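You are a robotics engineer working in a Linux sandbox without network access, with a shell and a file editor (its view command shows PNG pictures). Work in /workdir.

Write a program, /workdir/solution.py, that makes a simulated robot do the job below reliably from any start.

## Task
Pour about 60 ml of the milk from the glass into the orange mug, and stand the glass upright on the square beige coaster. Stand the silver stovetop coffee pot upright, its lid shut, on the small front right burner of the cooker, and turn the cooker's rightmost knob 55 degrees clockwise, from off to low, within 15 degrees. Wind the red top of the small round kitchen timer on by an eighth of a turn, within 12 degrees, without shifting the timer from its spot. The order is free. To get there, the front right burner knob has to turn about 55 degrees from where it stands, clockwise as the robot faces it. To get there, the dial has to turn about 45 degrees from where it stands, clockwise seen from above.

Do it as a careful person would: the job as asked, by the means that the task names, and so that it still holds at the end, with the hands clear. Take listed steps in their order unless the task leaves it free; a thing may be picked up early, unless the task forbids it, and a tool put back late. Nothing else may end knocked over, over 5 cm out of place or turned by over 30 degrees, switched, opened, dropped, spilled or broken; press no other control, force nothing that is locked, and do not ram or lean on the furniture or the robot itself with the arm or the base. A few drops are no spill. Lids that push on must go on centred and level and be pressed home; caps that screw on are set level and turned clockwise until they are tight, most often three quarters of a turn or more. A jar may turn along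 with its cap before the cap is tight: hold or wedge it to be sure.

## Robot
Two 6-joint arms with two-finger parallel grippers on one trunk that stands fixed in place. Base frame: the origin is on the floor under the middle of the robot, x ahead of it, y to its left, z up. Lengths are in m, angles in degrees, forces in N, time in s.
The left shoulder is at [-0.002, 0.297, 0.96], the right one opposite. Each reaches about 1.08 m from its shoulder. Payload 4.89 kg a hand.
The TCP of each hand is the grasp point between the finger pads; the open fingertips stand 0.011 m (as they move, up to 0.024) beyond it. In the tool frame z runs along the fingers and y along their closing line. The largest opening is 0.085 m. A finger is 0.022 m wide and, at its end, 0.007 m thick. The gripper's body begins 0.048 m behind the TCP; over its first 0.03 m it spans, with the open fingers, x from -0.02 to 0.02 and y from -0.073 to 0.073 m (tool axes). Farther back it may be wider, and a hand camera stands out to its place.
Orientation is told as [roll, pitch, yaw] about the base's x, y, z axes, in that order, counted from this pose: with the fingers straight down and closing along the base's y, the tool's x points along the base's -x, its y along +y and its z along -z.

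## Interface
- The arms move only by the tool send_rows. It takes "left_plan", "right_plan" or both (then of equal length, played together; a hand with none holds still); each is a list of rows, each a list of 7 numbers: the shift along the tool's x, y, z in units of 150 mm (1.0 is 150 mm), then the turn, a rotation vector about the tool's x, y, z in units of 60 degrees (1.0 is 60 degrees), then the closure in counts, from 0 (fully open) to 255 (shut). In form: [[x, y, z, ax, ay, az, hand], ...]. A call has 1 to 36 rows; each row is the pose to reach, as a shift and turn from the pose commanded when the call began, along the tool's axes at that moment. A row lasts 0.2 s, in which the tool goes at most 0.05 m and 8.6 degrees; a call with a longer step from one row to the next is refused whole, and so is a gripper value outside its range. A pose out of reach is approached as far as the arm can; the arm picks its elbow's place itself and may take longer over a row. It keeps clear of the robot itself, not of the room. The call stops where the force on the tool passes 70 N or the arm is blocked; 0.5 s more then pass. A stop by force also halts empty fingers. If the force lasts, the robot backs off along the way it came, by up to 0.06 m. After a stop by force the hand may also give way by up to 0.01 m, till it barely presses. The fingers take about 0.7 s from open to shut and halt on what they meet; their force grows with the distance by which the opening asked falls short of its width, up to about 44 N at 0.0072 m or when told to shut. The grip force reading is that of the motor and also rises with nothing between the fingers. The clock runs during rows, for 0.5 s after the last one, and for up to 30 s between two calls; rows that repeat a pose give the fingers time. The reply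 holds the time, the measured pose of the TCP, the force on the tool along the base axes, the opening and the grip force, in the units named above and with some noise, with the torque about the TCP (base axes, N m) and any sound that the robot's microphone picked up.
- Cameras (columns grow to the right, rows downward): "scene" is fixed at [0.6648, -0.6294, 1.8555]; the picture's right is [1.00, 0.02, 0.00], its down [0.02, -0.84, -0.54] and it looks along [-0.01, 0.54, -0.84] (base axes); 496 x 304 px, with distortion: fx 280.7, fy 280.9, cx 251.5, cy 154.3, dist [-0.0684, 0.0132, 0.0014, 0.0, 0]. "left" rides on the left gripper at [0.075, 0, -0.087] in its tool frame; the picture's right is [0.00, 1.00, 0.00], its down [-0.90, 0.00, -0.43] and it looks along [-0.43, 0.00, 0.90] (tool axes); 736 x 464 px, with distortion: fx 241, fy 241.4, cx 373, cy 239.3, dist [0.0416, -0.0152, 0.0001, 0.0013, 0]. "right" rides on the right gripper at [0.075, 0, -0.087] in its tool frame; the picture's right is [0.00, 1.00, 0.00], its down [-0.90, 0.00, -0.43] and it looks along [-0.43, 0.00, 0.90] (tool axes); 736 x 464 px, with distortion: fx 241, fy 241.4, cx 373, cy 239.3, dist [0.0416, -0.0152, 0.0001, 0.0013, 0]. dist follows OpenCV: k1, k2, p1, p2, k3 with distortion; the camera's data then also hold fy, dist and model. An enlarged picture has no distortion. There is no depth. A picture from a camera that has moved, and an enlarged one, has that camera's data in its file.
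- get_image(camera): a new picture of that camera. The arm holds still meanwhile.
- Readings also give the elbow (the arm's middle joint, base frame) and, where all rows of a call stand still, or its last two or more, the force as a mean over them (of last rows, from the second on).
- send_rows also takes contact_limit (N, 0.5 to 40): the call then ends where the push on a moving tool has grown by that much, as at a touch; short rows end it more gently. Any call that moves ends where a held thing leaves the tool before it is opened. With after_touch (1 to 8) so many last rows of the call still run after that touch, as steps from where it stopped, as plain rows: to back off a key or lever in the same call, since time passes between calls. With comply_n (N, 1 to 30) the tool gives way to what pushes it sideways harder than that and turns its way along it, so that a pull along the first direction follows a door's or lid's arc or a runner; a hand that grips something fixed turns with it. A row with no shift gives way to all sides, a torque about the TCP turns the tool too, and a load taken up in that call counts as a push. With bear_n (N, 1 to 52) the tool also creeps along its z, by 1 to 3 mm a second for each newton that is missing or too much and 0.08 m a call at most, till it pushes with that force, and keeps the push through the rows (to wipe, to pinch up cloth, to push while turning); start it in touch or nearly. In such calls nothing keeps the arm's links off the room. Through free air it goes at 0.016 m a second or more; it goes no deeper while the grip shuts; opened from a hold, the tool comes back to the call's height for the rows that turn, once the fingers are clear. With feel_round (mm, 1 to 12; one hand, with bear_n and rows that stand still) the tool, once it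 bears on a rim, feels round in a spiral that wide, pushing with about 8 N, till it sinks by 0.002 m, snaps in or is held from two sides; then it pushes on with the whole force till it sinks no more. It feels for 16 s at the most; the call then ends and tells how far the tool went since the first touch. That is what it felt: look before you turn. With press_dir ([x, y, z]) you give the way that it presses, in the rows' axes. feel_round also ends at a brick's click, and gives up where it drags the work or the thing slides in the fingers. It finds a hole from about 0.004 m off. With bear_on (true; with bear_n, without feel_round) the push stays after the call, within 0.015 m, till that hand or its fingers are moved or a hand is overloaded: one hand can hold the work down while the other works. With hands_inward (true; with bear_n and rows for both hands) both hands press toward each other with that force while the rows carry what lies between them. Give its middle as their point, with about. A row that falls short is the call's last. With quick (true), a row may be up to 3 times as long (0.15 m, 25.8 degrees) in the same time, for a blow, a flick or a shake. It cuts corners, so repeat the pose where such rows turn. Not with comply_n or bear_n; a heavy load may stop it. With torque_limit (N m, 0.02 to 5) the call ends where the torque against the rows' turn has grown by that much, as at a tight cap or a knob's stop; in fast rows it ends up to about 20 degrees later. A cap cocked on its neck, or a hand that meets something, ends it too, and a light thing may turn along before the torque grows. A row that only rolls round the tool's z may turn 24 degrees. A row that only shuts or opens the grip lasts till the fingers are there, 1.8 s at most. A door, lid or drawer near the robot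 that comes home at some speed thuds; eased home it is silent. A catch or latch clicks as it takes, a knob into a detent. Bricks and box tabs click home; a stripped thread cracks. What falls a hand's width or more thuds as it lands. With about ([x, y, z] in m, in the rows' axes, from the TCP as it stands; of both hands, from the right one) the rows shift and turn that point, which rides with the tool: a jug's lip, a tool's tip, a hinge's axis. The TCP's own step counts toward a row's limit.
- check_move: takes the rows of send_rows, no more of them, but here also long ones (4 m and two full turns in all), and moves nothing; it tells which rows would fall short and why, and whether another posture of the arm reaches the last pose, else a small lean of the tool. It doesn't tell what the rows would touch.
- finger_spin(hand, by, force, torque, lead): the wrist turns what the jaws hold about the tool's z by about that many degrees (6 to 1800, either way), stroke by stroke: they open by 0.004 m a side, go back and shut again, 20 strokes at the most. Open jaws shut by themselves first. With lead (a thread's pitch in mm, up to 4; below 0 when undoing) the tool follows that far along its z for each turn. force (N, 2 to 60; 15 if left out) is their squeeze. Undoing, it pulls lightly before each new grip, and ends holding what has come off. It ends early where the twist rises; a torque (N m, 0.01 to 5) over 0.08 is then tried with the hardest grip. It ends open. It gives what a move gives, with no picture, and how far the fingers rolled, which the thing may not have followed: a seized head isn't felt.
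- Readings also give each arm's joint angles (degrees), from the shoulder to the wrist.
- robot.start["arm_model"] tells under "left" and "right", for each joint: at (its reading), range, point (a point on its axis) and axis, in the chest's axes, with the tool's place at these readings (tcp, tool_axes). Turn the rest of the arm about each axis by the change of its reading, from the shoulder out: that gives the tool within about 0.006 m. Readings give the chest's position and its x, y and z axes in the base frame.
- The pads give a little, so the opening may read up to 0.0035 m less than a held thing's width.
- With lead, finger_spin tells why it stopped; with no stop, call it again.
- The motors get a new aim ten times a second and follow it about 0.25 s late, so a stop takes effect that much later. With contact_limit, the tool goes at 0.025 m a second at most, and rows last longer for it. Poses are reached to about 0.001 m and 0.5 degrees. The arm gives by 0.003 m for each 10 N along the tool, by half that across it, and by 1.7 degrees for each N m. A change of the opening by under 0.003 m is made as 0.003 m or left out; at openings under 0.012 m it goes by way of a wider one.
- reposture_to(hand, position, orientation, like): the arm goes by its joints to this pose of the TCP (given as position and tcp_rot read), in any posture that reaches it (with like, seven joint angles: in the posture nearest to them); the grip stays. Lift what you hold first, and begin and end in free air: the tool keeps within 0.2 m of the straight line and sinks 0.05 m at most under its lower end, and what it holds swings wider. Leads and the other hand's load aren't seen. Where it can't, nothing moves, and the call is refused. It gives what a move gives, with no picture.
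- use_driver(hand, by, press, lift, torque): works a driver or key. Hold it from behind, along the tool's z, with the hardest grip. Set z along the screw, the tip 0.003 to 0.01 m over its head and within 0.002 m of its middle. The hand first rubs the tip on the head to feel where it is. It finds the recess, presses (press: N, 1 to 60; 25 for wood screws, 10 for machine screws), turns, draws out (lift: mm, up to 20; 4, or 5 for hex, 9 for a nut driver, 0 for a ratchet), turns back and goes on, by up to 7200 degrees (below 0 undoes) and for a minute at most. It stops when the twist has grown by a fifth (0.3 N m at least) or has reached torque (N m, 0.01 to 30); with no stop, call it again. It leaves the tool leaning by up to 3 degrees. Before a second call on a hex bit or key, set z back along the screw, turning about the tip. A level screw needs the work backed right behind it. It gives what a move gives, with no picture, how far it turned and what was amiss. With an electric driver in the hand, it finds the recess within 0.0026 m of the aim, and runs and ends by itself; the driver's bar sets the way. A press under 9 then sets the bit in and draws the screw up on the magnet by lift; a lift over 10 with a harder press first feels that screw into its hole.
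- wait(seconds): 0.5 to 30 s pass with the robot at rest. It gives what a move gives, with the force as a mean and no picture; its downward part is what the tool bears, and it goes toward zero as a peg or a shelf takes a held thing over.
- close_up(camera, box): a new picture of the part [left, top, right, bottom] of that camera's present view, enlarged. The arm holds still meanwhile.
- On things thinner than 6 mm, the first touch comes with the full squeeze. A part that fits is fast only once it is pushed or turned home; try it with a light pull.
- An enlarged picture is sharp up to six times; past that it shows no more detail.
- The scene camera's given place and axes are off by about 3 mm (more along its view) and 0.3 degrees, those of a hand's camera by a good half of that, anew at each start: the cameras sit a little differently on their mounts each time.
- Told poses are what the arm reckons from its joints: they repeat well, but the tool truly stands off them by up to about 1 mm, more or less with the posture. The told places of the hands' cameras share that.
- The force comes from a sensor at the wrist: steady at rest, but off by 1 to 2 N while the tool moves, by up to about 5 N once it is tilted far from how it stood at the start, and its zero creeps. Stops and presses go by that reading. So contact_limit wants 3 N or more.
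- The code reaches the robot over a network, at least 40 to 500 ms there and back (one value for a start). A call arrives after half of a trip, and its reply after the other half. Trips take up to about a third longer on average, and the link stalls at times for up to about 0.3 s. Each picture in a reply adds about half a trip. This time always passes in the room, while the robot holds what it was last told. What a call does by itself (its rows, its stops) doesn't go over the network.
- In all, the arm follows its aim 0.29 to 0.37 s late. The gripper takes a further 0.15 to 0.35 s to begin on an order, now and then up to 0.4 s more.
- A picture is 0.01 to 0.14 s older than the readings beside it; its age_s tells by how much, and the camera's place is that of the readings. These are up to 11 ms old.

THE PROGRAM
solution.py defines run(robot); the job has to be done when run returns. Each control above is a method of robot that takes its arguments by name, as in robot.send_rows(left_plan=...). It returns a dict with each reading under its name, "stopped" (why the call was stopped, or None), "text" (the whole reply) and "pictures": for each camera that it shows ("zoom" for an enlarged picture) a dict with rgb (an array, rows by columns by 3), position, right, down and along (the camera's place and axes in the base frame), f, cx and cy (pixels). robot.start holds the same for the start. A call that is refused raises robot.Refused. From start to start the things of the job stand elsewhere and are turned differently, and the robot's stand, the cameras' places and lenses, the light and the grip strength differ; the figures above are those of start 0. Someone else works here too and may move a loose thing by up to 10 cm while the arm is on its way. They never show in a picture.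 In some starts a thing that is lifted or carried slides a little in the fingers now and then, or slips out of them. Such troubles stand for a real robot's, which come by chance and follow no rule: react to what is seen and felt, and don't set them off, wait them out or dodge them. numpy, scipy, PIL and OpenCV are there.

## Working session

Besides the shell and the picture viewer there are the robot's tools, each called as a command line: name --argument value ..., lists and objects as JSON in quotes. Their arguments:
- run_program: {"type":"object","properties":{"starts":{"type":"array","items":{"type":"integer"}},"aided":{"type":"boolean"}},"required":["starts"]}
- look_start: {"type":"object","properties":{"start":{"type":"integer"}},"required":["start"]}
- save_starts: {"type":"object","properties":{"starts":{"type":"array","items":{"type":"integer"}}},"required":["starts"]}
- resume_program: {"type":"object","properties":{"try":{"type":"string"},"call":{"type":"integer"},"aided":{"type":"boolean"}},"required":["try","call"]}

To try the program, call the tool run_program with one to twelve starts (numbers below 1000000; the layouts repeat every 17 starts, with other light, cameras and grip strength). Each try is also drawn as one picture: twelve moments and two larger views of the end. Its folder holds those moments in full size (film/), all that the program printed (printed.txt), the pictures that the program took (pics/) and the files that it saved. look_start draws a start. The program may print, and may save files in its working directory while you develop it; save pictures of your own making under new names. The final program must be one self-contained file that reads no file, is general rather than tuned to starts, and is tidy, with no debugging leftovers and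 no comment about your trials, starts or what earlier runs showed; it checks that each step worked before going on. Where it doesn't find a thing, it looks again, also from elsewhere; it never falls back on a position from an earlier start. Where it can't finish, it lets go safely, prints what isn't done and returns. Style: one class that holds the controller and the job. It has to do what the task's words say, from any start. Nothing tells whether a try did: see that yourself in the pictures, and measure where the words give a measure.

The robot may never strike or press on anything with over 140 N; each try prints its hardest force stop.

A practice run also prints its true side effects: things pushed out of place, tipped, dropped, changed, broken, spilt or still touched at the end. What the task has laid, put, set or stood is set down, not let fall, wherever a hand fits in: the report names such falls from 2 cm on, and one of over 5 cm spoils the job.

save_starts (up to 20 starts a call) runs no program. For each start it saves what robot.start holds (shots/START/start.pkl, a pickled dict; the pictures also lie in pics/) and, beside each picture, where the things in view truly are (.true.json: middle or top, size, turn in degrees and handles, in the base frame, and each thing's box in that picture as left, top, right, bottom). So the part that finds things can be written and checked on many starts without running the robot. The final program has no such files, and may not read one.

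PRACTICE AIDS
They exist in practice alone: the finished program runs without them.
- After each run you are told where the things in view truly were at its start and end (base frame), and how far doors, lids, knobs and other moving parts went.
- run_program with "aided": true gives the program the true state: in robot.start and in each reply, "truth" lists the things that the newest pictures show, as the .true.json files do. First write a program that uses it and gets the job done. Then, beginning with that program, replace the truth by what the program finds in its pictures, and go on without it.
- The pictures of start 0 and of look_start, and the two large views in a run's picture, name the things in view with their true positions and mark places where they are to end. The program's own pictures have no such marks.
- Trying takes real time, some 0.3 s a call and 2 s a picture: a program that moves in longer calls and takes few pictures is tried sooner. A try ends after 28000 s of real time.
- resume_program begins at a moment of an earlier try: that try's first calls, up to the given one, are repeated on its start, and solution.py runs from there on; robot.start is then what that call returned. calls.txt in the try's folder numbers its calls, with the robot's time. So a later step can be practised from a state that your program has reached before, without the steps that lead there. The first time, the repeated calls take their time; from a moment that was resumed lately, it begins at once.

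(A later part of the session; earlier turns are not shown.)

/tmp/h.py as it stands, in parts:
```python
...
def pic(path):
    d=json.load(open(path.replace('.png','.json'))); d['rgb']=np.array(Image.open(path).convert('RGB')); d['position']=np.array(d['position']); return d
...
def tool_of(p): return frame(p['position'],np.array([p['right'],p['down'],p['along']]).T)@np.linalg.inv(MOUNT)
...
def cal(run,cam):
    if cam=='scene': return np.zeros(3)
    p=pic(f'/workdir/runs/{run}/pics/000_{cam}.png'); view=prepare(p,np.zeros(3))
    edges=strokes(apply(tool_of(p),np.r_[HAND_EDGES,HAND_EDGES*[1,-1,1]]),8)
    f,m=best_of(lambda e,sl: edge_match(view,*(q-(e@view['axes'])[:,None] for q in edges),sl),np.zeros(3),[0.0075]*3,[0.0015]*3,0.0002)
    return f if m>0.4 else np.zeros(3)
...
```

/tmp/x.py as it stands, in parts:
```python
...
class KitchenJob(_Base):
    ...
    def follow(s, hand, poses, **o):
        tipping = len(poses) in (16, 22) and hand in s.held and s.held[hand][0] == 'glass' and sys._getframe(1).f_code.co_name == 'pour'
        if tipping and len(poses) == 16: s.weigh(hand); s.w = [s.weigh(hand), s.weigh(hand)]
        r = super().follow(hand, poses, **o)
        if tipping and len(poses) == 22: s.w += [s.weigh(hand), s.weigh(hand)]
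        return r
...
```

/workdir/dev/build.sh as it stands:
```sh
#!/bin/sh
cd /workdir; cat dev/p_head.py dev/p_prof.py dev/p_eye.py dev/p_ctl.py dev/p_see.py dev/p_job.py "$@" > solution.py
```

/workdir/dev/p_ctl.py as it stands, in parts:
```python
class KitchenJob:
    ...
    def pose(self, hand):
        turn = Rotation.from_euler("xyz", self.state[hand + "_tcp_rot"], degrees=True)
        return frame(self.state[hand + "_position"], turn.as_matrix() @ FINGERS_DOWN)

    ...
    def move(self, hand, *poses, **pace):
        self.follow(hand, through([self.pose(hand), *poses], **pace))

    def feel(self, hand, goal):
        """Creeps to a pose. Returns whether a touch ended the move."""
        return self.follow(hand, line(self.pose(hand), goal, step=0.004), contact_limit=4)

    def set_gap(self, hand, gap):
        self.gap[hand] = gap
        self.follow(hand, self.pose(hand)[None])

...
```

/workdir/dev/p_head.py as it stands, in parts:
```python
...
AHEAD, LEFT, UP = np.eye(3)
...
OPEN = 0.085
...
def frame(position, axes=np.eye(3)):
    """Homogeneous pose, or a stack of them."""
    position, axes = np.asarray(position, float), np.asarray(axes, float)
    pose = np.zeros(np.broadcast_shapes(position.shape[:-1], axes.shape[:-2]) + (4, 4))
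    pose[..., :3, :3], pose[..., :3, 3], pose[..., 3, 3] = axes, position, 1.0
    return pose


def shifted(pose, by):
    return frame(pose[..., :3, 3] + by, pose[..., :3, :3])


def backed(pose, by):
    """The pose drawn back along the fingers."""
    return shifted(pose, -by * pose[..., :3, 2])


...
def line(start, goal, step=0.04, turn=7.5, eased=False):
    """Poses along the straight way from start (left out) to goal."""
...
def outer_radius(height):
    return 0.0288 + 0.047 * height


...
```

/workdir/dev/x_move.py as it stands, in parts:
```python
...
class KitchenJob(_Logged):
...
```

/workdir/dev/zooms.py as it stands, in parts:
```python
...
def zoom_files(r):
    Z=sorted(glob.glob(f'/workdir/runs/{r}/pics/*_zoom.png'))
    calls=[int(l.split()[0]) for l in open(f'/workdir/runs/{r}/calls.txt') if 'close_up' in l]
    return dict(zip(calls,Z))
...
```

```bash
cd /workdir; for r in 008_start18 008_start26 010_start25 011_start28 011_start32 011_start34; do echo "== $r"; grep -B5 -A2 "watch True" runs/$r/log.txt | cut -c1-150 | head -16; done
```

```text
== 008_start18
#15 t3 confirm shaker True 0.44 [ 0.858 -0.393  0.91 ] yaw 0
#15 t3 == place_pot
#15 t3 take pot left True 0.0815
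#23 t16 confirm coaster True 0.4 [0.609 0.304 0.928] yaw -16 err [102.  756.7  18. ]
#24 t16 confirm shaker True 0.49 [ 0.861 -0.401  0.91 ] yaw 0
#24 t16 watch True 0.8s
#24 t16 RECOVER
#32 t23 confirm coaster True 0.38 [0.597 0.319 0.928] yaw 10 err [ 90.  771.9  18. ]
#32 t23 watch True 0.7s
#36 t23 confirm timer True 0.73 [ 0.521 -0.195  0.91 ] yaw 0 err [-0.8 -1.2  0. ]
#37 t23 confirm mug True 0.7 [0.817 0.039 0.91 ] yaw 145 err [-2.2 -4.   0. ] dyaw -1
--
#41 t23 confirm shaker True 0.49 [ 0.861 -0.401  0.91 ] yaw 0
#41 t23 == serve_milk
#41 t23 plan pour az -47 gamma -50 lift 15 onset 48.0 end 74.0
#41 t23 take glass left True 0.0635
== 008_start26
#12 t3 confirm coaster True 0.8 [ 0.619 -0.392  0.91 ] yaw -16 err [ 2.1 -2.2  0. ]
#13 t3 confirm shaker True 0.48 [ 0.801 -0.401  0.91 ] yaw 0
#13 t3 == place_pot
#13 t3 take pot left False 0.016
#20 t13 confirm glass True 0.34 [ 0.585 -0.096  0.91 ] yaw 0 err [-104.2   38.7    0. ]
#20 t13 watch True 0.7s
#20 t13 RECOVER
#25 t17 confirm glass True 0.61 [ 0.69  -0.135  0.91 ] yaw 0 err [ 1.5 -0.2  0. ]
#25 t17 watch True 0.6s
#29 t17 confirm timer True 0.73 [ 0.574 -0.145  0.91 ] yaw 0 err [ 1.3 -0.4  0. ]
#30 t17 confirm mug True 0.66 [ 0.88  -0.017  0.91 ] yaw 125 err [-0.  -0.9  0. ] dyaw 2
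--
#92 t109 watch False 0.5s
   #94 t114.1 send_rows ['stopped in row 9 (left hand): the force on the tool changed by as much as was asked; the commanded pose now li']
#97 t118 spot pot False 0.18 [0.643 0.325 0.928] yaw 170 err [ 0.7 24.3  0. ] dyaw 19 
#97 t118 RECOVER
== 010_start25
#47 t36 inspect coaster 0.51 [ 0.55  -0.427  0.91 ] yaw 51 err [-5.1  2.5  0. ]
#49 t36 inspect shaker 0.44 [ 0.847 -0.4    0.91 ] yaw 0 err [-6.3  0.2  0. ]
#51 t36 inspect shaker 0.11 [ 0.962 -0.475  0.91 ] yaw 0 err [109.  -75.2   0. ]
#53 t36 inspect shaker 0.14 [ 0.964 -0.516  0.91 ] yaw 0 err [ 110.8 -115.9    0. ]
#55 t36 inspect shaker 0.36 [ 0.849 -0.398  0.91 ] yaw 0 err [-3.7  1.7  0. ]
#55 t36 watch True 1.6s
#56 t44 load pot  0.0784 [0.597 0.33  0.953] yaw 100 err [1.5 0.3 0.8] dyaw 0 tilt 0 
#59 t44 watch False 0.5s
== 011_start28
#129 t126 spot pot True 0.45 [0.847 0.029 0.91 ] yaw 46 err [-0.7 -0.9  0. ] dyaw 33 
   #131 t128.8 ['stopped in row 4 (left hand): the force on the tool changed ']
#131 t129 RECOVER
#141 t139 inspect timer 0.77 [ 0.66  -0.036  0.91 ] yaw 0 err [-0.1 -1.4  0. ] [0.69 0.77 0.72]
#144 t139 inspect timer 0.18 [ 0.641 -0.025  0.91 ] yaw 0 err [-19.1   9.8   0. ] [0.18 0.   0.06]
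#144 t139 watch True 0.9s
#150 t139 inspect timer 0.77 [ 0.66  -0.036  0.91 ] yaw 0 err [-0.1 -1.   0. ] [0.69 0.77 0.72]
#153 t139 inspect mug 0.76 [ 0.953 -0.184  0.91 ] yaw 174 err [-2.8 -2.   0. ] dyaw 1 [0.58 0.76 0.61]
--
#172 t157 spot pot True 0.45 [0.847 0.029 0.91 ] yaw 46 err [-0.7 -1.2  0. ] dyaw 33 
#176 t166 load pot  0.0801 [0.847 0.029 0.93 ] yaw 46 err [-1.7  0.3  0.2] dyaw 33 tilt 0 
#177 t172 load pot  0.0803 [0.645 0.278 0.952] yaw 20 err [-1.1  0.8  0.6] dyaw 33 tilt 0 
#183 t172 inspect timer 0.78 [ 0.673 -0.047  0.91 ] yaw 0 err [ 0.4 -1.2  0. ] [0.61 0.78 0.73]
#186 t172 inspect timer 0.78 [ 0.673 -0.047  0.91 ] yaw 0 err [ 0.5 -1.2  0. ] [0.63 0.78 0.71]
#186 t172 watch True 0.8s
#187 t175 load pot  0.0803 [0.646 0.277 0.953] yaw 20 err [-0.8  0.6 -0.2] dyaw 33 tilt 0 
== 011_start32
#70 t79 inspect coaster 0.76 [ 0.635 -0.308  0.91 ] yaw -22 err [ -0.2 -20.4   0. ] [0.   0.76]
#72 t79 inspect coaster 0.52 [ 0.638 -0.3    0.91 ] yaw -23 err [  3.3 -11.9   0. ] [0.   0.52]
#73 t79 inspect shaker 0.1 [ 0.847 -0.407  0.91 ] yaw 0 err [ 9.1 -7.   0. ] [0.1]
#74 t79 inspect shaker 0.13 [ 0.966 -0.53   0.91 ] yaw 0 err [ 128.5 -129.7    0. ] [0.13]
#75 t79 inspect shaker 0.1 [ 0.833 -0.448  0.91 ] yaw 0 err [ -4.8 -47.7   0. ] [0.1]
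#75 t79 watch True 0.9s
#75 t79 plan pour az 32 gamma -60 lift 15 onset 48.3 end 65.8
#77 t84 load glass  0.0615 [0.652 0.097 0.96 ] yaw 18 err [2.4 1.4 0.5] TILT 1 tilt 0 [139.7]
--
#94 t95 inspect coaster 0.68 [ 0.638 -0.29   0.91 ] yaw -21 err [ 2.9 -1.5  0. ] [0.68 0.05]
#96 t95 inspect coaster 0.47 [ 0.636 -0.294  0.91 ] yaw -21 err [ 1.2 -6.1  0. ] [0.47 0.  ]
#97 t95 inspect shaker 0.08 [ 0.836 -0.414  0.91 ] yaw 0 err [ -1.7 -13.7   0. ] [0.08]
#98 t95 inspect shaker 0.12 [ 0.809 -0.384  0.91 ] yaw 0 err [-29.4  15.9   0. ] [0.12]
#100 t95 inspect shaker 0.12 [ 0.948 -0.286  0.91 ] yaw 0 err [110.5 114.2   0. ] [0.12 0.03]
#100 t95 watch True 1.0s
#100 t95 plan pour az 32 gamma -60 lift 15 onset 48.5 end 66.0
== 011_start34
#79 t90 load glass  0.0615 [0.907 0.024 1.005] yaw 8 err [-0.4 -1.3 30.9] TILT 42 tilt 42 [130.6]
#84 t90 inspect shaker 0.39 [ 0.988 -0.457  0.91 ] yaw 0 err [ 7.1 -7.4  0. ] [0.2  0.39]
#86 t90 inspect shaker 0.4 [ 0.987 -0.455  0.91 ] yaw 0 err [ 6.4 -4.6  0. ] [0.19 0.4 ]
#88 t90 inspect shaker 0.16 [ 1.005 -0.498  0.91 ] yaw 0 err [ 23.8 -47.7   0. ] [0.13 0.16]
#90 t90 inspect shaker 0.39 [ 0.987 -0.455  0.91 ] yaw 0 err [ 6.4 -4.8  0. ] [0.18 0.39]
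#90 t90 watch True 1.0s
#90 t90 plan pour az 21 gamma -80 lift 12 onset 52.0 end 68.8
#92 t96 load glass  0.0615 [0.886 0.06  0.96 ] yaw 1 err [-0.8  0.3  0.5] tilt 0 [131.4]
```

View /workdir/runs/014_start11/film.png

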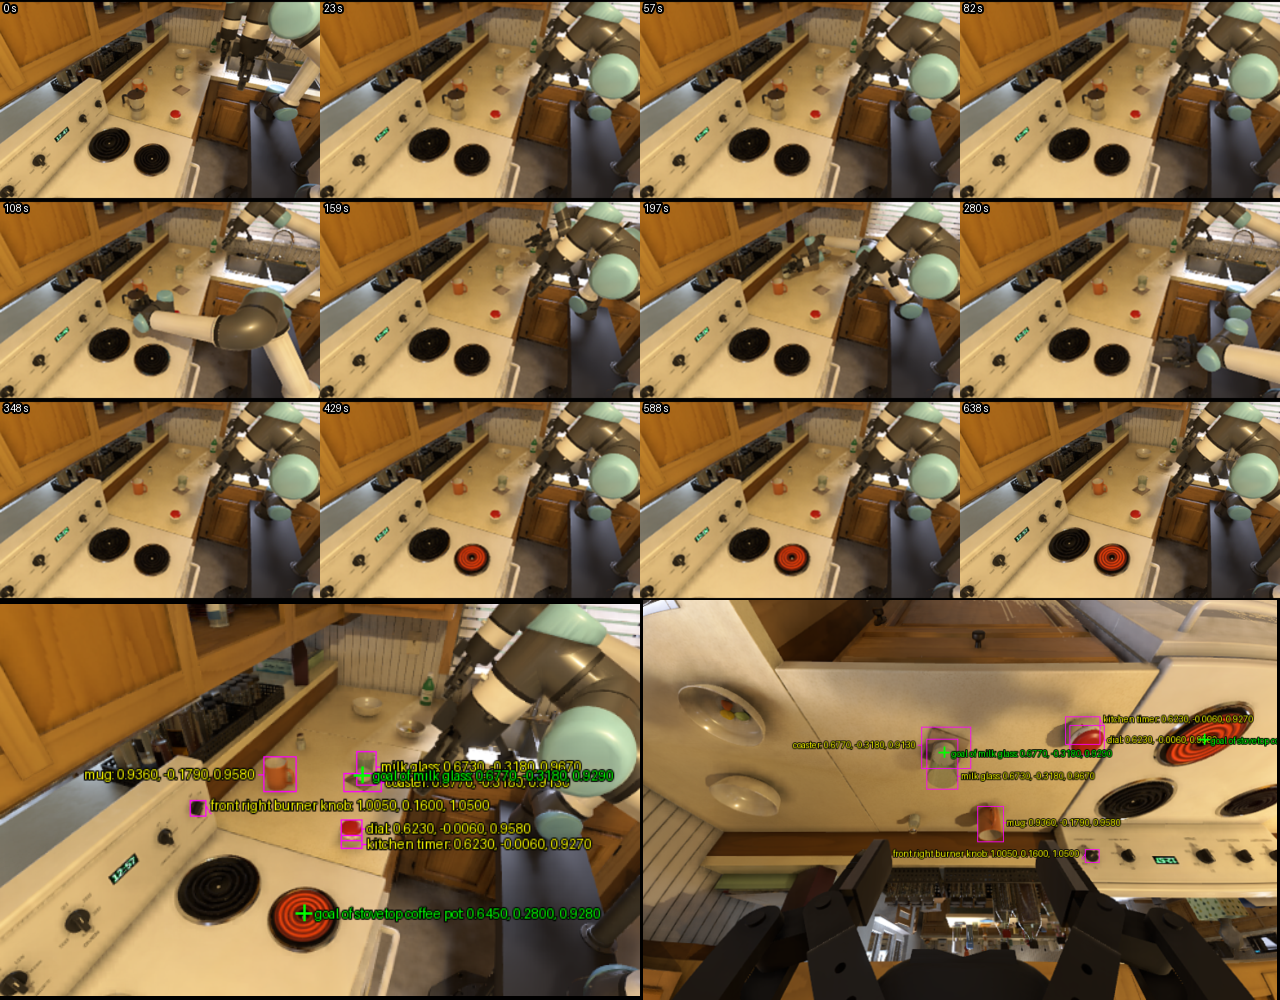

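```bash
cd /workdir; python3 - <<'E'
import re,glob
for f in sorted(glob.glob('runs/0*/log.txt')):
    rows=[l.rstrip() for l in open(f) if re.match(r'#\d+ t\d+ load ',l)]
    for name in ('pot','glass'):
        R=[r for r in rows if f'load {name}' in r]
        g=[float(re.search(r' (0\.0\d+) \[',r).group(1)) for r in R]
        z=[(float(m.group(1).split()[2]) if (m:=re.search(r'err \[(.*?)\]',r)) else 0) for r in R]
        if R and (max(g)-min(g)>0.0012 or any('slid' in r for r in R) or (name=='pot' and max(z)>4)):
            print(f.split('/')[1]); print('\n'.join('    '+r[:135] for r in R))
E
```

```text
008_start26
    #88 t104 load pot  0.0141 [0.71  0.074 0.932] yaw 150 err [ 4.4 -1.8 21.5] dyaw -0 TILT 9
    #89 t109 load pot  0.0141 [0.643 0.328 0.959] yaw 170 err [16.3 24.4 34.8] dyaw 20 TILT 14
    #171 t177 load pot  0.0141 [0.642 0.3   0.95 ] yaw 171 err [ 3.2  3.6 21.5] dyaw 4 TILT 9
    #172 t178 load pot  0.0141 [0.643 0.327 0.954] yaw 170 err [ 5.8  3.6 25.6] dyaw 3 TILT 11
009_start17
    #26 t38 load pot  0.0794 [0.747 0.009 0.93 ] yaw 3 err [-0.3 -0.9  0. ] dyaw -51
    #27 t44 load pot  0.0813 [0.643 0.278 0.954] yaw 15 err [ 1.1 -0.6 23.9] dyaw -46 TILT 4
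009_start43
    #87 t87 load glass  0.0648 [ 0.689 -0.133  0.929] yaw -0 err [ 0.4  1.  -0.1] [142.2 143.1]
    #89 t92 load glass  0.0648 [ 0.612 -0.391  0.942] yaw -35 err [ 0.5 -0.2  0.5] [142.2 143.1]
    #140 t164 load glass  0.062 [ 0.611 -0.391  0.937] yaw -35 err [-2.1  1.  -0.2] [142.2 143.1 141.4 141.4 141.4 142.2 140.6]
    #145 t175 load glass slid 0.062 [ 0.888 -0.167  0.966] yaw -13 err [-3.2 -1.1  3.5] [142.2 143.1 141.4 141.4 141.4 142.2 140.6]
    #162 t189 load glass  0.062 [ 0.914 -0.161  0.967] yaw -2 err [-9.3 -5.9 10.6] TILT 9 [142.2 143.1 141.4 141.4 141.4 142.2 140.6]
    #174 t210 load glass slid 0.062 [ 0.911 -0.157  0.953] yaw -2 err [-13.6  -2.2  -4.4] TILT 8 []
    #179 t220 load glass  0.062 [ 0.614 -0.392  0.941] yaw -35 err [-12.7   5.1  -4.9] TILT 8 []
010_start23
    #61 t86 load glass  0.0652 [ 0.906 -0.412  0.93 ] yaw 0 err [ 2.9 -1.8 -0.3] tilt 0 [144.8]
    #63 t93 load glass  0.0652 [ 0.66  -0.44   0.942] yaw 5 err [ 3.3 -1.2  1.1] tilt 0 [144.8]
    #89 t132 load glass  0.062 [ 0.66  -0.441  0.937] yaw 5 err [ 2.5 -1.4 -0.1] tilt 0 [143.9]
    #91 t138 load glass  0.062 [ 0.932 -0.199  0.965] yaw 30 err [2.7 0.  0.7] tilt 0 [143.9]
    #105 t154 load glass  0.062 [ 0.935 -0.154  1.004] yaw 25 err [ 2.8 -0.  29.4] TILT 38 tilt 38 [143.9]
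    #113 t172 load glass  0.062 [ 0.937 -0.2    0.962] yaw 30 err [ 2.6 -0.   0.3] tilt 0 [80.1]
    #115 t178 load glass  0.062 [ 0.661 -0.44   0.942] yaw 5 err [ 1.7 -1.4  0.5] tilt 0 [83.2]
010_start27
    #26 t32 load pot  0.0841 [0.501 0.078 0.929] yaw -126 err [-0.5 -0.8 14.9] dyaw -4 TILT 1 tilt 0
    #27 t36 load pot  0.0824 [0.547 0.331 0.953] yaw -70 err [ 0.  -0.6 13.2] dyaw -8 TILT 2 tilt 0
010_start27
    #55 t73 load glass  0.0619 [ 0.722 -0.255  0.93 ] yaw -0 err [-1.  -0.2  0.6] tilt 0 [119.9]
    #57 t77 load glass  0.0619 [ 0.741 -0.123  0.954] yaw 19 err [-0.8 -0.9  0.3] tilt 0 [118.2]
    #67 t88 load glass slid 0.0619 [ 0.74  -0.086  0.99 ] yaw 15 err [-0.2 -1.1 25. ] TILT 45 tilt 45 [118.2]
    #72 t94 load glass  0.0619 [ 0.741 -0.126  0.957] yaw 19 err [-0.4 -2.1  0.8] TILT 1 tilt 1 [119.9]
    #82 t106 load glass slid 0.0619 [ 0.739 -0.085  1.006] yaw 15 err [-1.  -0.8 25.1] TILT 45 tilt 45 [119.9]
    #87 t111 load glass  0.0619 [ 0.741 -0.125  0.957] yaw 19 err [-0.7 -2.5  0.8] TILT 1 tilt 0 [119.1]
    #97 t123 load glass  0.0619 [ 0.74  -0.085  1.005] yaw 15 err [-0.5 -0.6 25. ] TILT 44 tilt 44 [119.1]
    #105 t140 load glass  0.0619 [ 0.74  -0.124  0.957] yaw 19 err [-0.4 -2.4  1. ] TILT 1 tilt 0 [58.7]
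    #107 t145 load glass  0.0616 [ 0.57  -0.45   0.941] yaw -25 err [-2.2 -0.7  1.5] TILT 1 tilt 0 [57.2]
011_start29
    #64 t84 load glass  0.062 [ 0.588 -0.433  0.93 ] yaw 0 err [ 2.4  2.4 -0.1] tilt 0 [116.6]
    #66 t92 load glass  0.0617 [ 0.792 -0.036  0.957] yaw 10 err [2.  3.  0.5] TILT 1 tilt 0 [116.6]
    #76 t105 load glass  0.0617 [ 0.817 -0.067  1.009] yaw 17 err [ 2.1  1.8 31.2] TILT 46 tilt 46 [116.6]
    #84 t123 load glass  0.0617 [ 0.793 -0.037  0.956] yaw 10 err [1.4 2.3 0.9] TILT 1 tilt 0 [50.4]
    #86 t127 load glass slid 0.0607 [ 0.712 -0.214  0.948] yaw 20 err [1.2 1.  3.1] TILT 3 tilt 2 [51.9]
    #142 t184 load glass  0.0611 [ 0.591 -0.432  0.93 ] yaw 0 err [ 2.6  0.7 -0.4] tilt 0 [50.4]
    #144 t189 load glass  0.0611 [ 0.712 -0.212  0.942] yaw 20 err [2.1 0.8 0.1] tilt 0 [50.4]
011_start30
    #71 t73 load glass  0.0623 [ 0.937 -0.307  0.929] yaw -0 err [ 0.9  0.1 -0. ] tilt 0 [141.4]
    #73 t77 load glass  0.0619 [ 0.821 -0.325  0.942] yaw -0 err [ 0.8 -0.8  3. ] TILT 4 tilt 0 [141.4]
    #99 t110 load glass slid 0.0608 [ 0.818 -0.324  0.94 ] yaw -0 err [0.2 1.1 0.2] TILT 2 tilt 2 [142.2]
    #101 t116 load glass  0.0608 [0.884 0.038 0.964] yaw 13 err [-0.8  1.2 -0.3] tilt 0 [141.4]
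    #111 t127 load glass  0.0608 [ 0.91  -0.     1.004] yaw 16 err [-0.5  0.4 28.3] TILT 39 tilt 39 [141.4]
    #119 t143 load glass  0.0608 [0.887 0.038 0.963] yaw 13 err [-0.7  0.3 -0.7] tilt 0 [79.3]
    #121 t149 load glass  0.0608 [ 0.821 -0.324  0.943] yaw 0 err [-0.4  0.7  0. ] tilt 0 [79.3]
011_start32
    #63 t71 load glass  0.0626 [ 0.931 -0.21   0.93 ] yaw -0 err [ 3.1 -0.1 -0.1] tilt 0 [142.2]
    #65 t79 load glass  0.0615 [0.651 0.097 0.962] yaw 18 err [2.5 1.1 1.1] TILT 1 tilt 0 [140.6]
    #77 t84 load glass  0.0615 [0.652 0.097 0.96 ] yaw 18 err [2.4 1.4 0.5] TILT 1 tilt 0 [139.7]
    #89 t95 load glass  0.0615 [0.693 0.075 1.001] yaw 25 err [ 1.5  1.5 23.9] TILT 38 tilt 38 [139.7]
    #102 t102 load glass slid 0.0609 [0.656 0.1   0.966] yaw 19 err [0.4 1.  2.6] TILT 1 tilt 0 [141.4]
    #114 t106 load glass  0.0609 [0.654 0.098 0.955] yaw 18 err [0.7 0.5 3.1] TILT 1 tilt 0 [140.6]
    #124 t117 load glass  0.0609 [0.693 0.076 0.991] yaw 25 err [ 1.1  0.1 26.9] TILT 38 tilt 39 [140.6]
    #136 t123 load glass  0.0609 [0.652 0.097 0.956] yaw 18 err [-1.4 -0.4  2.7] TILT 1 tilt 0 [141.4]
    #145 t132 load glass  0.0609 [ 0.635 -0.309  0.941] yaw 0 err [-1.5 -0.7  2.9] TILT 1 tilt 0 [142.2]
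    #177 t166 load glass  0.0619 [ 0.64  -0.307  0.937] yaw 0 err [3.3 2.2 0. ] tilt 0 [140.6]
    #179 t170 load glass  0.0612 [ 0.761 -0.117  0.961] yaw 11 err [2.2 2.9 0.9] TILT 1 tilt 0 [140.6]
    #189 t181 load glass  0.0612 [ 0.767 -0.069  1.003] yaw 7 err [ 1.7  1.5 25.6] TILT 39 tilt 39 [140.6]
    #204 t199 load glass slid 0.0609 [ 0.762 -0.115  0.966] yaw 11 err [1.3 1.9 0.3] tilt 1 [82.4]
    #206 t203 load glass  0.0609 [ 0.634 -0.285  0.941] yaw 5 err [0.9 1.2 0.9] TILT 1 tilt 0 [77.]
012_start40
    #68 t75 load glass  0.065 [ 0.905 -0.412  0.929] yaw 0 err [ 1.4 -0.6  0.5] tilt 0 [115.8]
    #70 t82 load glass  0.065 [ 0.663 -0.445  0.943] yaw 5 err [ 1.8 -0.8  0.6] tilt 0 [115.8]
    #96 t116 load glass  0.0619 [ 0.662 -0.446  0.936] yaw 5 err [ 0.9 -1.1  0.3] tilt 0 [117.4]
    #98 t122 load glass  0.0619 [ 0.964 -0.199  0.953] yaw 40 err [ 0.9 -0.5  0.1] tilt 0 [118.2]
    #108 t134 load glass  0.0619 [ 0.954 -0.161  1.006] yaw 33 err [ 0.5 -0.6 33.3] TILT 45 tilt 45 [118.2]
    #116 t150 load glass  0.0619 [ 0.963 -0.199  0.955] yaw 40 err [ 0.7 -1.2  0.4] tilt 0 [54.9]
    #118 t156 load glass  0.0619 [ 0.663 -0.446  0.942] yaw 5 err [ 0.2 -0.8 -0.2] tilt 0 [54.9]
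012_start41
    #341 t338 load glass  0.0616 [ 0.814 -0.159  0.93 ] yaw -0 err [ 2.  -0.4 -0.4] tilt 0 [146.4]
    #343 t340 load glass  0.0616 [ 0.85  -0.14   0.963] yaw 9 err [1.1 0.7 0.3] tilt 0 [147.3]
    #353 t352 load glass  0.0636 [ 0.853 -0.091  1.002] yaw 7 err [ 1.7 12.2 45.6] TILT 35 tilt 37 [147.3]
    #361 t368 load glass  0.0636 [ 0.852 -0.138  0.963] yaw 9 err [ 2.  -0.8 23.6] TILT 2 tilt 0 [47.4]
    #363 t373 load glass slid 0.0631 [ 0.607 -0.265  0.921] yaw -5 err [0.  1.1 2.2] TILT 2 tilt 2 [47.4]
    #368 t376 load glass  0.0631 [ 0.608 -0.266  0.942] yaw -5 err [0.4 1.2 2.4] TILT 1 tilt 0 [90.2]
013_start42
    #69 t78 load glass  0.0628 [ 0.801 -0.211  0.93 ] yaw 0 err [-1.2  1.5 -0. ] tilt 0 [106.9]
    #71 t81 load glass slid 0.0644 [ 0.892 -0.198  0.935] yaw 9 err [-1.8  1.3  1.1] TILT 1 tilt 0 [106.9]
    #78 t91 load glass  0.0644 [0.782 0.054 0.951] yaw 9 err [-1.7  1.1  1. ] TILT 1 tilt 0 [106.1]
    #88 t102 load glass slid 0.0644 [0.802 0.036 1.001] yaw 12 err [-11.2   3.6  21. ] TILT 48 tilt 45 [106.1]
    #93 t111 load glass slid 0.0644 [ 0.92  -0.195  0.959] yaw 19 err [-0.3  0.7  6.1] TILT 8 tilt 9 [106.1]
    #98 t120 load glass  0.0644 [0.778 0.055 0.948] yaw 9 err [-1.3  0.5 -0.5] TILT 1 tilt 0 [106.1]
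    #108 t132 load glass  0.0644 [0.804 0.031 1.003] yaw 19 err [-1.6  1.4 24.4] TILT 47 tilt 47 [106.1]
    #116 t149 load glass  0.0644 [0.778 0.057 0.948] yaw 9 err [-1.1 -0.2 -0.2] TILT 1 tilt 0 [48.2]
    #118 t156 load glass  0.0644 [ 0.553 -0.431  0.942] yaw -30 err [-0.8  0.5 -0.9] TILT 1 tilt 0 [48.9]
013_start44
    #68 t87 load glass  0.0615 [ 0.724 -0.252  0.929] yaw -0 err [ 2.5 -1.2 -0.6] tilt 0 [115.8]
    #70 t91 load glass  0.0615 [ 0.744 -0.123  0.948] yaw 29 err [ 2.2  0.5 -0.2] tilt 0 [118.2]
    #80 t104 load glass  0.0615 [ 0.741 -0.083  0.998] yaw 22 err [ 2.3 -1.  28.5] TILT 45 tilt 45 [118.2]
    #88 t122 load glass  0.0615 [ 0.744 -0.121  0.947] yaw 29 err [2.6 0.6 0. ] tilt 0 [56.4]
    #90 t128 load glass slid 0.0609 [ 0.577 -0.453  0.914] yaw -25 err [ -3.1   1.3 -31.1] TILT 1 tilt 10 [56.4]
    #95 t132 load glass  0.0609 [ 0.572 -0.454  0.942] yaw -20 err [ -8.8   1.6 -24.9] TILT 11 tilt 0 [56.4]
013_start60
    #71 t58 load pot  0.08 [0.717 0.067 0.929] yaw 42 err [ 0.8 -0.4  0.1] dyaw 2 tilt 0
    #72 t63 load pot  0.0781 [0.646 0.331 0.954] yaw 30 err [-0.1 -1.   1.6] dyaw -4 TILT 1 tilt 0
013_start60
    #98 t94 load glass slid 0.0648 [ 0.688 -0.139  0.932] yaw -0 err [ 0.2 -1.   3.2] tilt 4 [144.8]
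    #100 t98 load glass  0.0648 [ 0.913 -0.163  0.958] yaw -3 err [-0.9 -1.9  4.5] TILT 4 tilt 0 [144.8]
    #110 t108 load glass  0.0648 [ 0.902 -0.118  0.998] yaw 1 err [-1.1  0.1 29.2] TILT 37 tilt 38 [144.8]
    #118 t124 load glass  0.0648 [ 0.915 -0.161  0.958] yaw -3 err [ 0.1 -1.4  4.5] TILT 3 tilt 0 []
    #120 t129 load glass  0.0648 [ 0.615 -0.39   0.942] yaw -35 err [-1.3 -1.3  4.4] TILT 3 tilt 0 []
014_start11
    #99 t112 load pot  0.0808 [0.849 0.029 0.93 ] yaw 15 err [ 1.3 -1.4  0.6] dyaw 1 tilt 0
    #100 t118 load pot  0.0844 [0.648 0.285 0.953] yaw 25 err [ 6.3 -4.  28. ] dyaw -3 TILT 9 tilt 0
014_start11
    #151 t178 load glass  0.0625 [ 0.745 -0.478  0.93 ] yaw 0 err [ 2.5  1.1 -0.4] tilt 0 [118.2]
    #153 t183 load glass slid 0.0644 [ 0.852 -0.284  0.933] yaw 24 err [ 4.   3.  -0.6] TILT 1 tilt 3 [118.2]
    #164 t194 load glass  0.0644 [ 0.965 -0.327  0.952] yaw 30 err [4.  2.7 0.3] TILT 4 tilt 0 [118.2]
    #178 t211 load glass  0.0644 [ 0.961 -0.287  1.004] yaw 23 err [ 4.2  0.2 30.2] TILT 47 tilt 45 [118.2]
    #188 t232 load glass  0.0644 [ 0.964 -0.325  0.952] yaw 30 err [3.3 2.5 0.5] TILT 4 tilt 0 []
    #190 t237 load glass  0.0644 [ 0.688 -0.356  0.942] yaw 10 err [ 4.3  1.3 -0.2] TILT 4 tilt 0 []
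    #201 t246 load glass  0.0644 [ 0.678 -0.316  0.942] yaw 15 err [ 3.9  1.4 -0.4] TILT 4 tilt 0 []
014_start5
    #129 t95 load glass  0.0627 [ 0.682 -0.488  0.929] yaw -0 err [-0.   0.9  0.4] tilt 0 [141.4]
    #131 t102 load glass  0.0627 [0.677 0.015 0.961] yaw 10 err [-0.9  0.4  2.7] tilt 0 [140.6]
    #148 t107 load glass  0.0627 [0.737 0.034 0.963] yaw 31 err [-1.   0.1  2.9] tilt 0 [141.4]
    #163 t117 load glass  0.0627 [0.774 0.007 1.005] yaw 36 err [-0.2 -1.  32. ] TILT 38 tilt 39 [141.4]
    #171 t133 load glass  0.0627 [0.739 0.034 0.962] yaw 31 err [-1.8  0.1  4. ] TILT 1 tilt 0 [84.7]
    #173 t140 load glass  0.062 [ 0.879 -0.297  0.942] yaw 15 err [-1.6  0.8  4.1] TILT 1 tilt 0 [85.5]
    #222 t174 load glass slid 0.0625 [ 0.875 -0.297  0.932] yaw 15 err [-4.3  1.5  2. ] tilt 2 [93.4]
    #224 t177 load glass  0.0625 [ 0.892 -0.374  0.942] yaw 10 err [-3.4  1.9  3.4] TILT 2 tilt 0 [84.7]
```

```bash
cd /workdir; grep -n "FALSIFY coaster" -A42 runs/014_start14/log.txt | cut -c1-150; grep "==" runs/014_start14/log.txt
```

```text
70:#164 t199 FALSIFY coaster [0.027 0.02  0.   ]
71-#166 t205 load glass  0.0624 [ 0.522 -0.366  0.941] yaw -30 err [ 2.  -0.1  0.7] tilt 0 [78.5]
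72-#172 t205 inspect coaster 0.48 [ 0.491 -0.372  0.91 ] yaw 4 err [-4.9 14.4  0. ] [0.48 0.   0.27]
73-#175 t205 inspect coaster 0.39 [ 0.513 -0.37   0.91 ] yaw 6 err [16.7 15.6  0. ] [0.39 0.   0.  ]
74-#175 t205 watch False 0.9s
75-   #176 t213.8 ['stopped in row 8 (right hand): the force on the tool changed']
76-#179 t218 spot glass True 0.58 [ 0.524 -0.369  0.917] yaw -30 err [ 3.6 -2.6  0. ] far 0.58 [80.8]
77-#187 t225 inspect coaster 0.29 [ 0.493 -0.378  0.91 ] yaw 3 err [-3.3  7.8  0. ] [0.29 0.06 0.  ]
78-#190 t225 inspect coaster 0.23 [ 0.512 -0.292  0.91 ] yaw -18 err [16.3 94.   0. ] [0.23 0.1  0.  ]
79-#193 t225 inspect coaster 0.24 [ 0.489 -0.281  0.91 ] yaw 0 err [ -7.2 105.5   0. ] [0.24 0.14 0.  ]
80-#193 t225 watch False 1.1s
81-#193 t225 == turn_knob
82-#196 t242 knob 0.0 (0.0, array([ 0.9, -2.2, -3.6]))
83-   #200 t252.3 ['heard: click']
84-#203 t257 knob 55.0 (56.0, array([ 0.9, -1. , -2.8]))
85-#211 t265 inspect coaster 0.23 [ 0.512 -0.292  0.91 ] yaw -18 err [16.  94.4  0. ] [0.23 0.08 0.  ]
86-#214 t265 inspect coaster 0.31 [ 0.492 -0.378  0.91 ] yaw 3 err [-4.5  8.1  0. ] [0.31 0.07 0.  ]
87-#217 t265 inspect coaster 0.24 [ 0.489 -0.28   0.91 ] yaw 0 err [ -7.2 106.    0. ] [0.24 0.15 0.  ]
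88-#217 t265 watch False 1.0s
89-#217 t265 == wind_timer
90-#217 t265 FALSIFY timer [ 0.021 -0.043  0.   ]
91-#219 t275 spot timer False 0.08 [ 0.555 -0.181  0.91 ] yaw 0 err [ 22.2 -44.2   0. ] far 0.77 
92-#219 t275 RECOVER
93-#226 t278 inspect timer 0.85 [ 0.534 -0.138  0.91 ] yaw 0 err [ 1.3 -1.   0. ] [0.81 0.82 0.85]
94-#229 t278 inspect timer 0.1 [ 0.547 -0.176  0.91 ] yaw 0 err [ 13.8 -39.    0. ] [0.  0.  0.1]
95-#232 t278 inspect coaster 0.32 [ 0.493 -0.377  0.91 ] yaw 3 err [-3.3  8.5  0. ] [0.32 0.08 0.  ]
96-#235 t278 inspect coaster 0.25 [ 0.512 -0.292  0.91 ] yaw -18 err [16.  94.1  0. ] [0.25 0.08 0.  ]
97-#238 t278 inspect coaster 0.25 [ 0.489 -0.28   0.91 ] yaw 0 err [ -7.2 106.    0. ] [0.25 0.15 0.  ]
98-#238 t278 watch True 1.2s
99-#241 t278 inspect timer 0.84 [ 0.534 -0.138  0.91 ] yaw 0 err [ 1.1 -1.   0. ] [0.81 0.84 0.84]
100-#244 t278 inspect mug 0.82 [ 0.836 -0.043  0.91 ] yaw 154 err [-6.4  3.1  0. ] dyaw -1 [0.82 0.78 0.75]
101-#247 t278 inspect pot 0.86 [0.595 0.285 0.928] yaw 4 err [-0.1  1.7  0. ] dyaw -6 [0.86 0.81 0.79]
102-#250 t278 inspect glass 0.71 [ 0.521 -0.367  0.917] yaw -30 err [ 0.8 -1.4  0. ] [0.71 0.61 0.58]
103-#253 t278 inspect coaster 0.27 [ 0.511 -0.37   0.91 ] yaw 15 err [14.7 16.   0. ] [0.27 0.1  0.  ]
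104-#256 t278 inspect shaker 0.53 [ 0.852 -0.45   0.91 ] yaw 0 err [1.3 0.5 0. ] [0.53 0.51 0.52]
105-#264 t301 inspect coaster 0.35 [0.821 0.039 0.91 ] yaw 10 err [325.1 425.3   0. ] [0.08 0.   0.35]
106-#267 t301 inspect coaster 0.12 [ 1.017 -0.179  0.91 ] yaw 35 err [520.9 207.1   0. ] [0.12 0.   0.  ]
107-#270 t301 inspect coaster 0.32 [0.856 0.041 0.91 ] yaw -5 err [360.3 426.8   0. ] [0.07 0.05 0.32]
108-#278 t314 inspect coaster 0.33 [0.856 0.041 0.91 ] yaw -5 err [360.3 426.8   0. ] [0.05 0.18 0.33]
109-#281 t314 inspect coaster 0.34 [0.823 0.038 0.91 ] yaw -2 err [327.5 423.7   0. ] [0.06 0.13 0.34]
110-#289 t325 inspect coaster 0.1 [ 1.011 -0.208  0.91 ] yaw 44 err [514.5 178.4   0. ] [0.1 0.  0. ]
111-#292 t325 inspect coaster 0.35 [0.825 0.04  0.91 ] yaw 6 err [328.7 426.4   0. ] [0.11 0.01 0.35]
112-#295 t325 inspect coaster 0.19 [ 1.014 -0.204  0.91 ] yaw -54 err [517.7 181.7   0. ] [0.19 0.   0.  ]
#26 t4 == place_pot
#60 t42 == serve_milk
#94 t74 == place_pot
#119 t129 == serve_milk
#193 t225 == turn_knob
#217 t265 == wind_timer
#311 t350 == serve_milk
#384 t402 == wind_timer
#411 t492 == serve_milk
#484 t546 == serve_milk
```

```bash
cd /workdir; sed -n 96,112p runs/014_start11/calls.txt | tr '\n' ';'; cat > /tmp/x_free.py <<'E'


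def run(robot):
    j = KitchenJob(robot); h = 'left'; j.gap[h] = 0.0
    def say(tag):
        T = {t['name']: t for t in j.state.get('truth', [])}; p = T.get('stovetop coffee pot', {})
        print(tag, j.state[h + '_position'], j.state[h + '_finger_gap'], j.state[h + '_wrist_force'], p.get('centre'), p.get('tilt'))
    say('start'); pose = shifted(j.pose(h), -0.025 * UP)
    for _ in range(3):
        print(j.feel(h, shifted(pose, -0.035 * UP))); say('feel')
    j.set_gap(h, OPEN); say('open')
    for p in line(j.pose(h), pose, step=0.004):
        j.follow(h, p[None]); say('down')
    j.state = robot.get_image(camera=h); j.move(h, backed(j.pose(h), 0.12), step=0.03, eased=True); j.state = robot.get_image(camera=h); say('back')
E
dev/build.sh /tmp/x_free.py
```

```text
96 103.6 s send_rows;97 108.0 s send_rows;98 110.4 s send_rows;99 112.1 s send_rows;100 118.0 s send_rows;101 118.5 s close_up;102 119.1 s close_up;103 119.8 s close_up;104 122.1 s send_rows;105 123.5 s send_rows;106 125.0 s send_rows;107 126.9 s send_rows;108 129.7 s send_rows;109 130.1 s close_up;110 132.6 s send_rows;111 136.8 s reposture_to;112 137.2 s close_up;
```

resume_program --try "014_start11" --call 100 --aided true

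```text
start 11: the program crashed; ended at 132 s after 10 calls; force stops 0; side effects: none; picture: runs/015_start11/film.png
truly, at the start (base frame, m): milk glass middle [0.742, -0.479, 0.96], turned -91.0 degrees; mug middle [0.936, -0.179, 0.958], turned 173.0 degrees; coaster middle [0.677, -0.318, 0.913], turned -23.0 degrees; stovetop coffee pot middle [0.866, 0.035, 0.985], turned 13.0 degrees; front right burner top [0.645, 0.28, 0.928], turned -90.0 degrees; front right burner knob middle [1.005, 0.16, 1.05], turned to 0.0 degrees (shut 0.0, open 165.0); dial middle [0.623, -0.006, 0.958], turned to 0.0 degrees (shut 0.0, open 355.0); kitchen timer middle [0.623, -0.006, 0.927], turned -60.0 degrees
truly, at the end (base frame, m): milk glass middle [0.742, -0.479, 0.96], turned -91.0 degrees; mug middle [0.936, -0.179, 0.958], turned 173.0 degrees; coaster middle [0.677, -0.318, 0.913], turned -23.0 degrees; stovetop coffee pot middle [0.663, 0.298, 1.003], turned 31.0 degrees; front right burner top [0.645, 0.28, 0.928], turned -90.0 degrees; front right burner knob middle [1.005, 0.16, 1.05], turned to 0.0 degrees (shut 0.0, open 165.0); dial middle [0.623, -0.006, 0.958], turned to 0.0 degrees (shut 0.0, open 355.0); kitchen timer middle [0.623, -0.006, 0.927], turned -60.0 degrees; stovetop coffee pot lid middle [0.647, 0.287, 1.083], turned to -0.0 degrees (shut 0.0, open 105.0); back right burner knob middle [1.005, 0.28, 1.05], turned to 0.0 degrees (shut 0.0, open 165.0); oven knob middle [1.005, 0.53, 1.05], turned to 0.0 degrees (shut 0.0, open 240.0)
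truly, parts that move: front right burner knob turns from 0 (shut) to 165 (open) degrees: 0 at the start, 0 to 0 on the way, 0 at the end; dial turns from 0 (shut) to 355 (open) degrees: 0 at the start, 0 to 0 on the way, 0 at the end; stovetop coffee pot lid turns from 0 (shut) to 105 (open) degrees: -0 at the start, -0 to -0 on the way, -0 at the end; back right burner knob turns from 0 (shut) to 165 (open) degrees: 0 at the start, 0 to 0 on the way, 0 at the end; pan cabinet drawer slides from 0 (shut) to 404 (open) mm: 0 at the start, 0 to 0 on the way, 0 at the end; oven knob turns from 0 (shut) to 240 (open) degrees: 0 at the start, 0 to 0 on the way, 0 at the end
start [0.6498, 0.2858, 1.0366] 0.0844 [-2.9, -2.2, -6.3] [0.658, 0.298, 1.013] 9
True
feel [0.6506, 0.2857, 1.0308] 0.0844 [-3.0, -2.1, -5.9] [0.659, 0.298, 1.008] 9
True
feel [0.6508, 0.2857, 1.0304] 0.0841 [-3.1, -2.2, -5.5] [0.659, 0.298, 1.008] 8
True
feel [0.6502, 0.2857, 1.0297] 0.0841 [-2.8, -2.2, -6.1] [0.659, 0.298, 1.008] 8
open [0.6497, 0.2859, 1.0302] 0.0851 [-4.7, -1.4, -0.6] [0.658, 0.298, 1.007] 7
down [0.6501, 0.2855, 1.0266] 0.0851 [-4.2, -2.4, -1.3] [0.661, 0.298, 1.005] 3
down [0.6499, 0.2857, 1.0229] 0.0851 [-2.9, -2.1, -0.2] [0.663, 0.298, 1.003] 0
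down [0.6502, 0.2859, 1.0191] 0.0851 [-2.9, -2.0, -0.1] [0.663, 0.298, 1.003] 0
down [0.6499, 0.2856, 1.0151] 0.0851 [-2.8, -2.1, 0.1] [0.663, 0.298, 1.003] 0
down [0.6496, 0.2865, 1.0118] 0.0851 [-2.9, -2.4, -0.1] [0.663, 0.298, 1.003] 0
Traceback (most recent call last):
  File "solution.py", line 1279, in run
    j.state = robot.get_image(camera=h); j.move(h, backed(j.pose(h), 0.12), step=0.03, eased=True); j.state = robot.get_image(camera=h); say('back')
                                                          ~~~~~~^^^
  File "solution.py", line 435, in pose
    turn = Rotation.from_euler("xyz", self.state[hand + "_tcp_rot"], degrees=True)
                                      ~~~~~~~~~~^^^^^^^^^^^^^^^^^^^
KeyError: 'left_tcp_rot'
```

```bash
cd /workdir; cat > /tmp/ds.py <<'E'
exec(open('/tmp/h.py').read())
import re
takes=[]
for f in sorted(glob.glob('/workdir/runs/01[0-4]*/log.txt')):
    run=f.split('/')[-2]; Z=zoom_files(run); cur=None
    for l in open(f):
        if m:=re.match(r'#\d+ t\d+ take (\w+) (\w+) ([\d.]+)',l):
            cur=None
            if m.group(1)=='glass': cur=dict(run=run,hand=m.group(2),width=float(m.group(3)),rows=[]); takes.append(cur)
        m=re.match(r'#(\d+) t\d+ load glass (slid)? (0\.\d+) \[(.*?)\] yaw (\S+) err \[(.*?)\](?: TILT (\d+))? tilt (\d+)',l)
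        if m and cur is not None and int(m.group(1)) in Z:
            cur['rows'].append(dict(call=int(m.group(1)),slid=bool(m.group(2)),gap=float(m.group(3)),pos=np.array(m.group(4).split(),float),err=np.array(m.group(6).split(),float)/1000,TILT=int(m.group(7) or 0),tilt=int(m.group(8))))
takes=[t for t in takes if t['rows']]
for t in takes:
    for r in t['rows']:
        p=pic(zoom_files(t['run'])[r['call']]); r['tool']=tool_of(p); r['file']=zoom_files(t['run'])[r['call']]
    t['cal']=cal(t['run'],t['hand'])
    r=t['rows'][0]; foot=r['pos'].copy(); h={0.0635:0.042,0.064:0.048,0.0655:0.068}[t['width']]
    foot[2]=r['tool'][2,3]-h; t['grip']=np.linalg.inv(r['tool'])@frame(foot); t['h']=h
    for r in t['rows']:
        r['upright']=(r['tool']@t['grip'])[2,2]>0.96
        r['true_h']=r['tool'][2,3]-(r['pos'][2]-r['err'][2])-0.029*np.sin(np.radians(r['TILT'])) if r['upright'] else None
        r['true_rot']=r['TILT']-np.degrees(np.arccos(min(1,(r['tool']@t['grip'])[2,2])))
    for i,r in enumerate(t['rows']):
        if r['true_h'] is None: r['true_h']=next((q['true_h'] for q in t['rows'][i:] if q['true_h'] is not None),h)
pickle.dump(takes,open('/tmp/takes.pkl','wb'))
R=[(t,r) for t in takes for r in t['rows']]
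print(len(takes),len(R))
d=np.array([r['gap']-2*outer_radius(r['true_h']) for t,r in R])*1000; print('gap - width',np.percentile(d,[0,1,5,50,95,99,100]))
for t,r in R:
    if abs(r['true_h']-t['h'])>0.004 or abs(r['true_rot'])>2.5: print(t['run'],r['call'],r['upright'],r['gap'],f"slide {1000*(r['true_h']-t['h']):.0f} rot {r['true_rot']:.0f} excess {1000*(r['gap']-2*outer_radius(r['true_h'])):.1f}")
E
python3 /tmp/ds.py
```

```text
50 253
gap - width [-0.587 -0.541 -0.424  0.697  1.297  1.346  1.406]
011_start29 86 True 0.0607 slide -4 rot 3 excess -0.5
011_start30 73 True 0.0619 slide 1 rot 3 excess -0.3
011_start32 189 False 0.0612 slide -5 rot 0 excess 0.1
011_start32 204 True 0.0609 slide -5 rot -1 excess -0.2
011_start32 206 True 0.0609 slide -5 rot -0 excess -0.2
012_start41 353 False 0.0636 slide 22 rot -2 excess -0.1
012_start41 361 True 0.0636 slide 22 rot 2 excess -0.1
012_start41 363 True 0.0631 slide 22 rot 1 excess -0.5
012_start41 368 True 0.0631 slide 23 rot -1 excess -0.6
013_start42 71 True 0.0644 slide 18 rot 1 excess 1.1
013_start42 78 True 0.0644 slide 18 rot 1 excess 1.2
013_start42 88 False 0.0644 slide 20 rot 0 excess 0.9
013_start42 93 True 0.0644 slide 20 rot -2 excess 0.9
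013_start42 98 True 0.0644 slide 17 rot 0 excess 1.2
013_start42 108 False 0.0644 slide 18 rot -1 excess 1.2
013_start42 116 True 0.0644 slide 18 rot 1 excess 1.2
013_start42 118 True 0.0644 slide 18 rot 1 excess 1.2
014_start11 153 True 0.0644 slide 23 rot 1 excess 0.6
014_start11 164 True 0.0644 slide 23 rot 1 excess 0.7
014_start11 178 False 0.0644 slide 23 rot 1 excess 0.7
014_start11 188 True 0.0644 slide 23 rot 1 excess 0.7
014_start11 190 True 0.0644 slide 22 rot 1 excess 0.8
014_start11 201 True 0.0644 slide 22 rot 1 excess 0.8
014_start5 148 True 0.0627 slide 4 rot -1 excess 0.8
014_start5 163 False 0.0627 slide 5 rot -1 excess 0.7
014_start5 171 True 0.0627 slide 5 rot 1 excess 0.7
014_start5 173 True 0.062 slide 5 rot 1 excess -0.0
014_start5 222 True 0.0625 slide 7 rot 0 excess 0.3
014_start5 224 True 0.0625 slide 8 rot 0 excess 0.2
```

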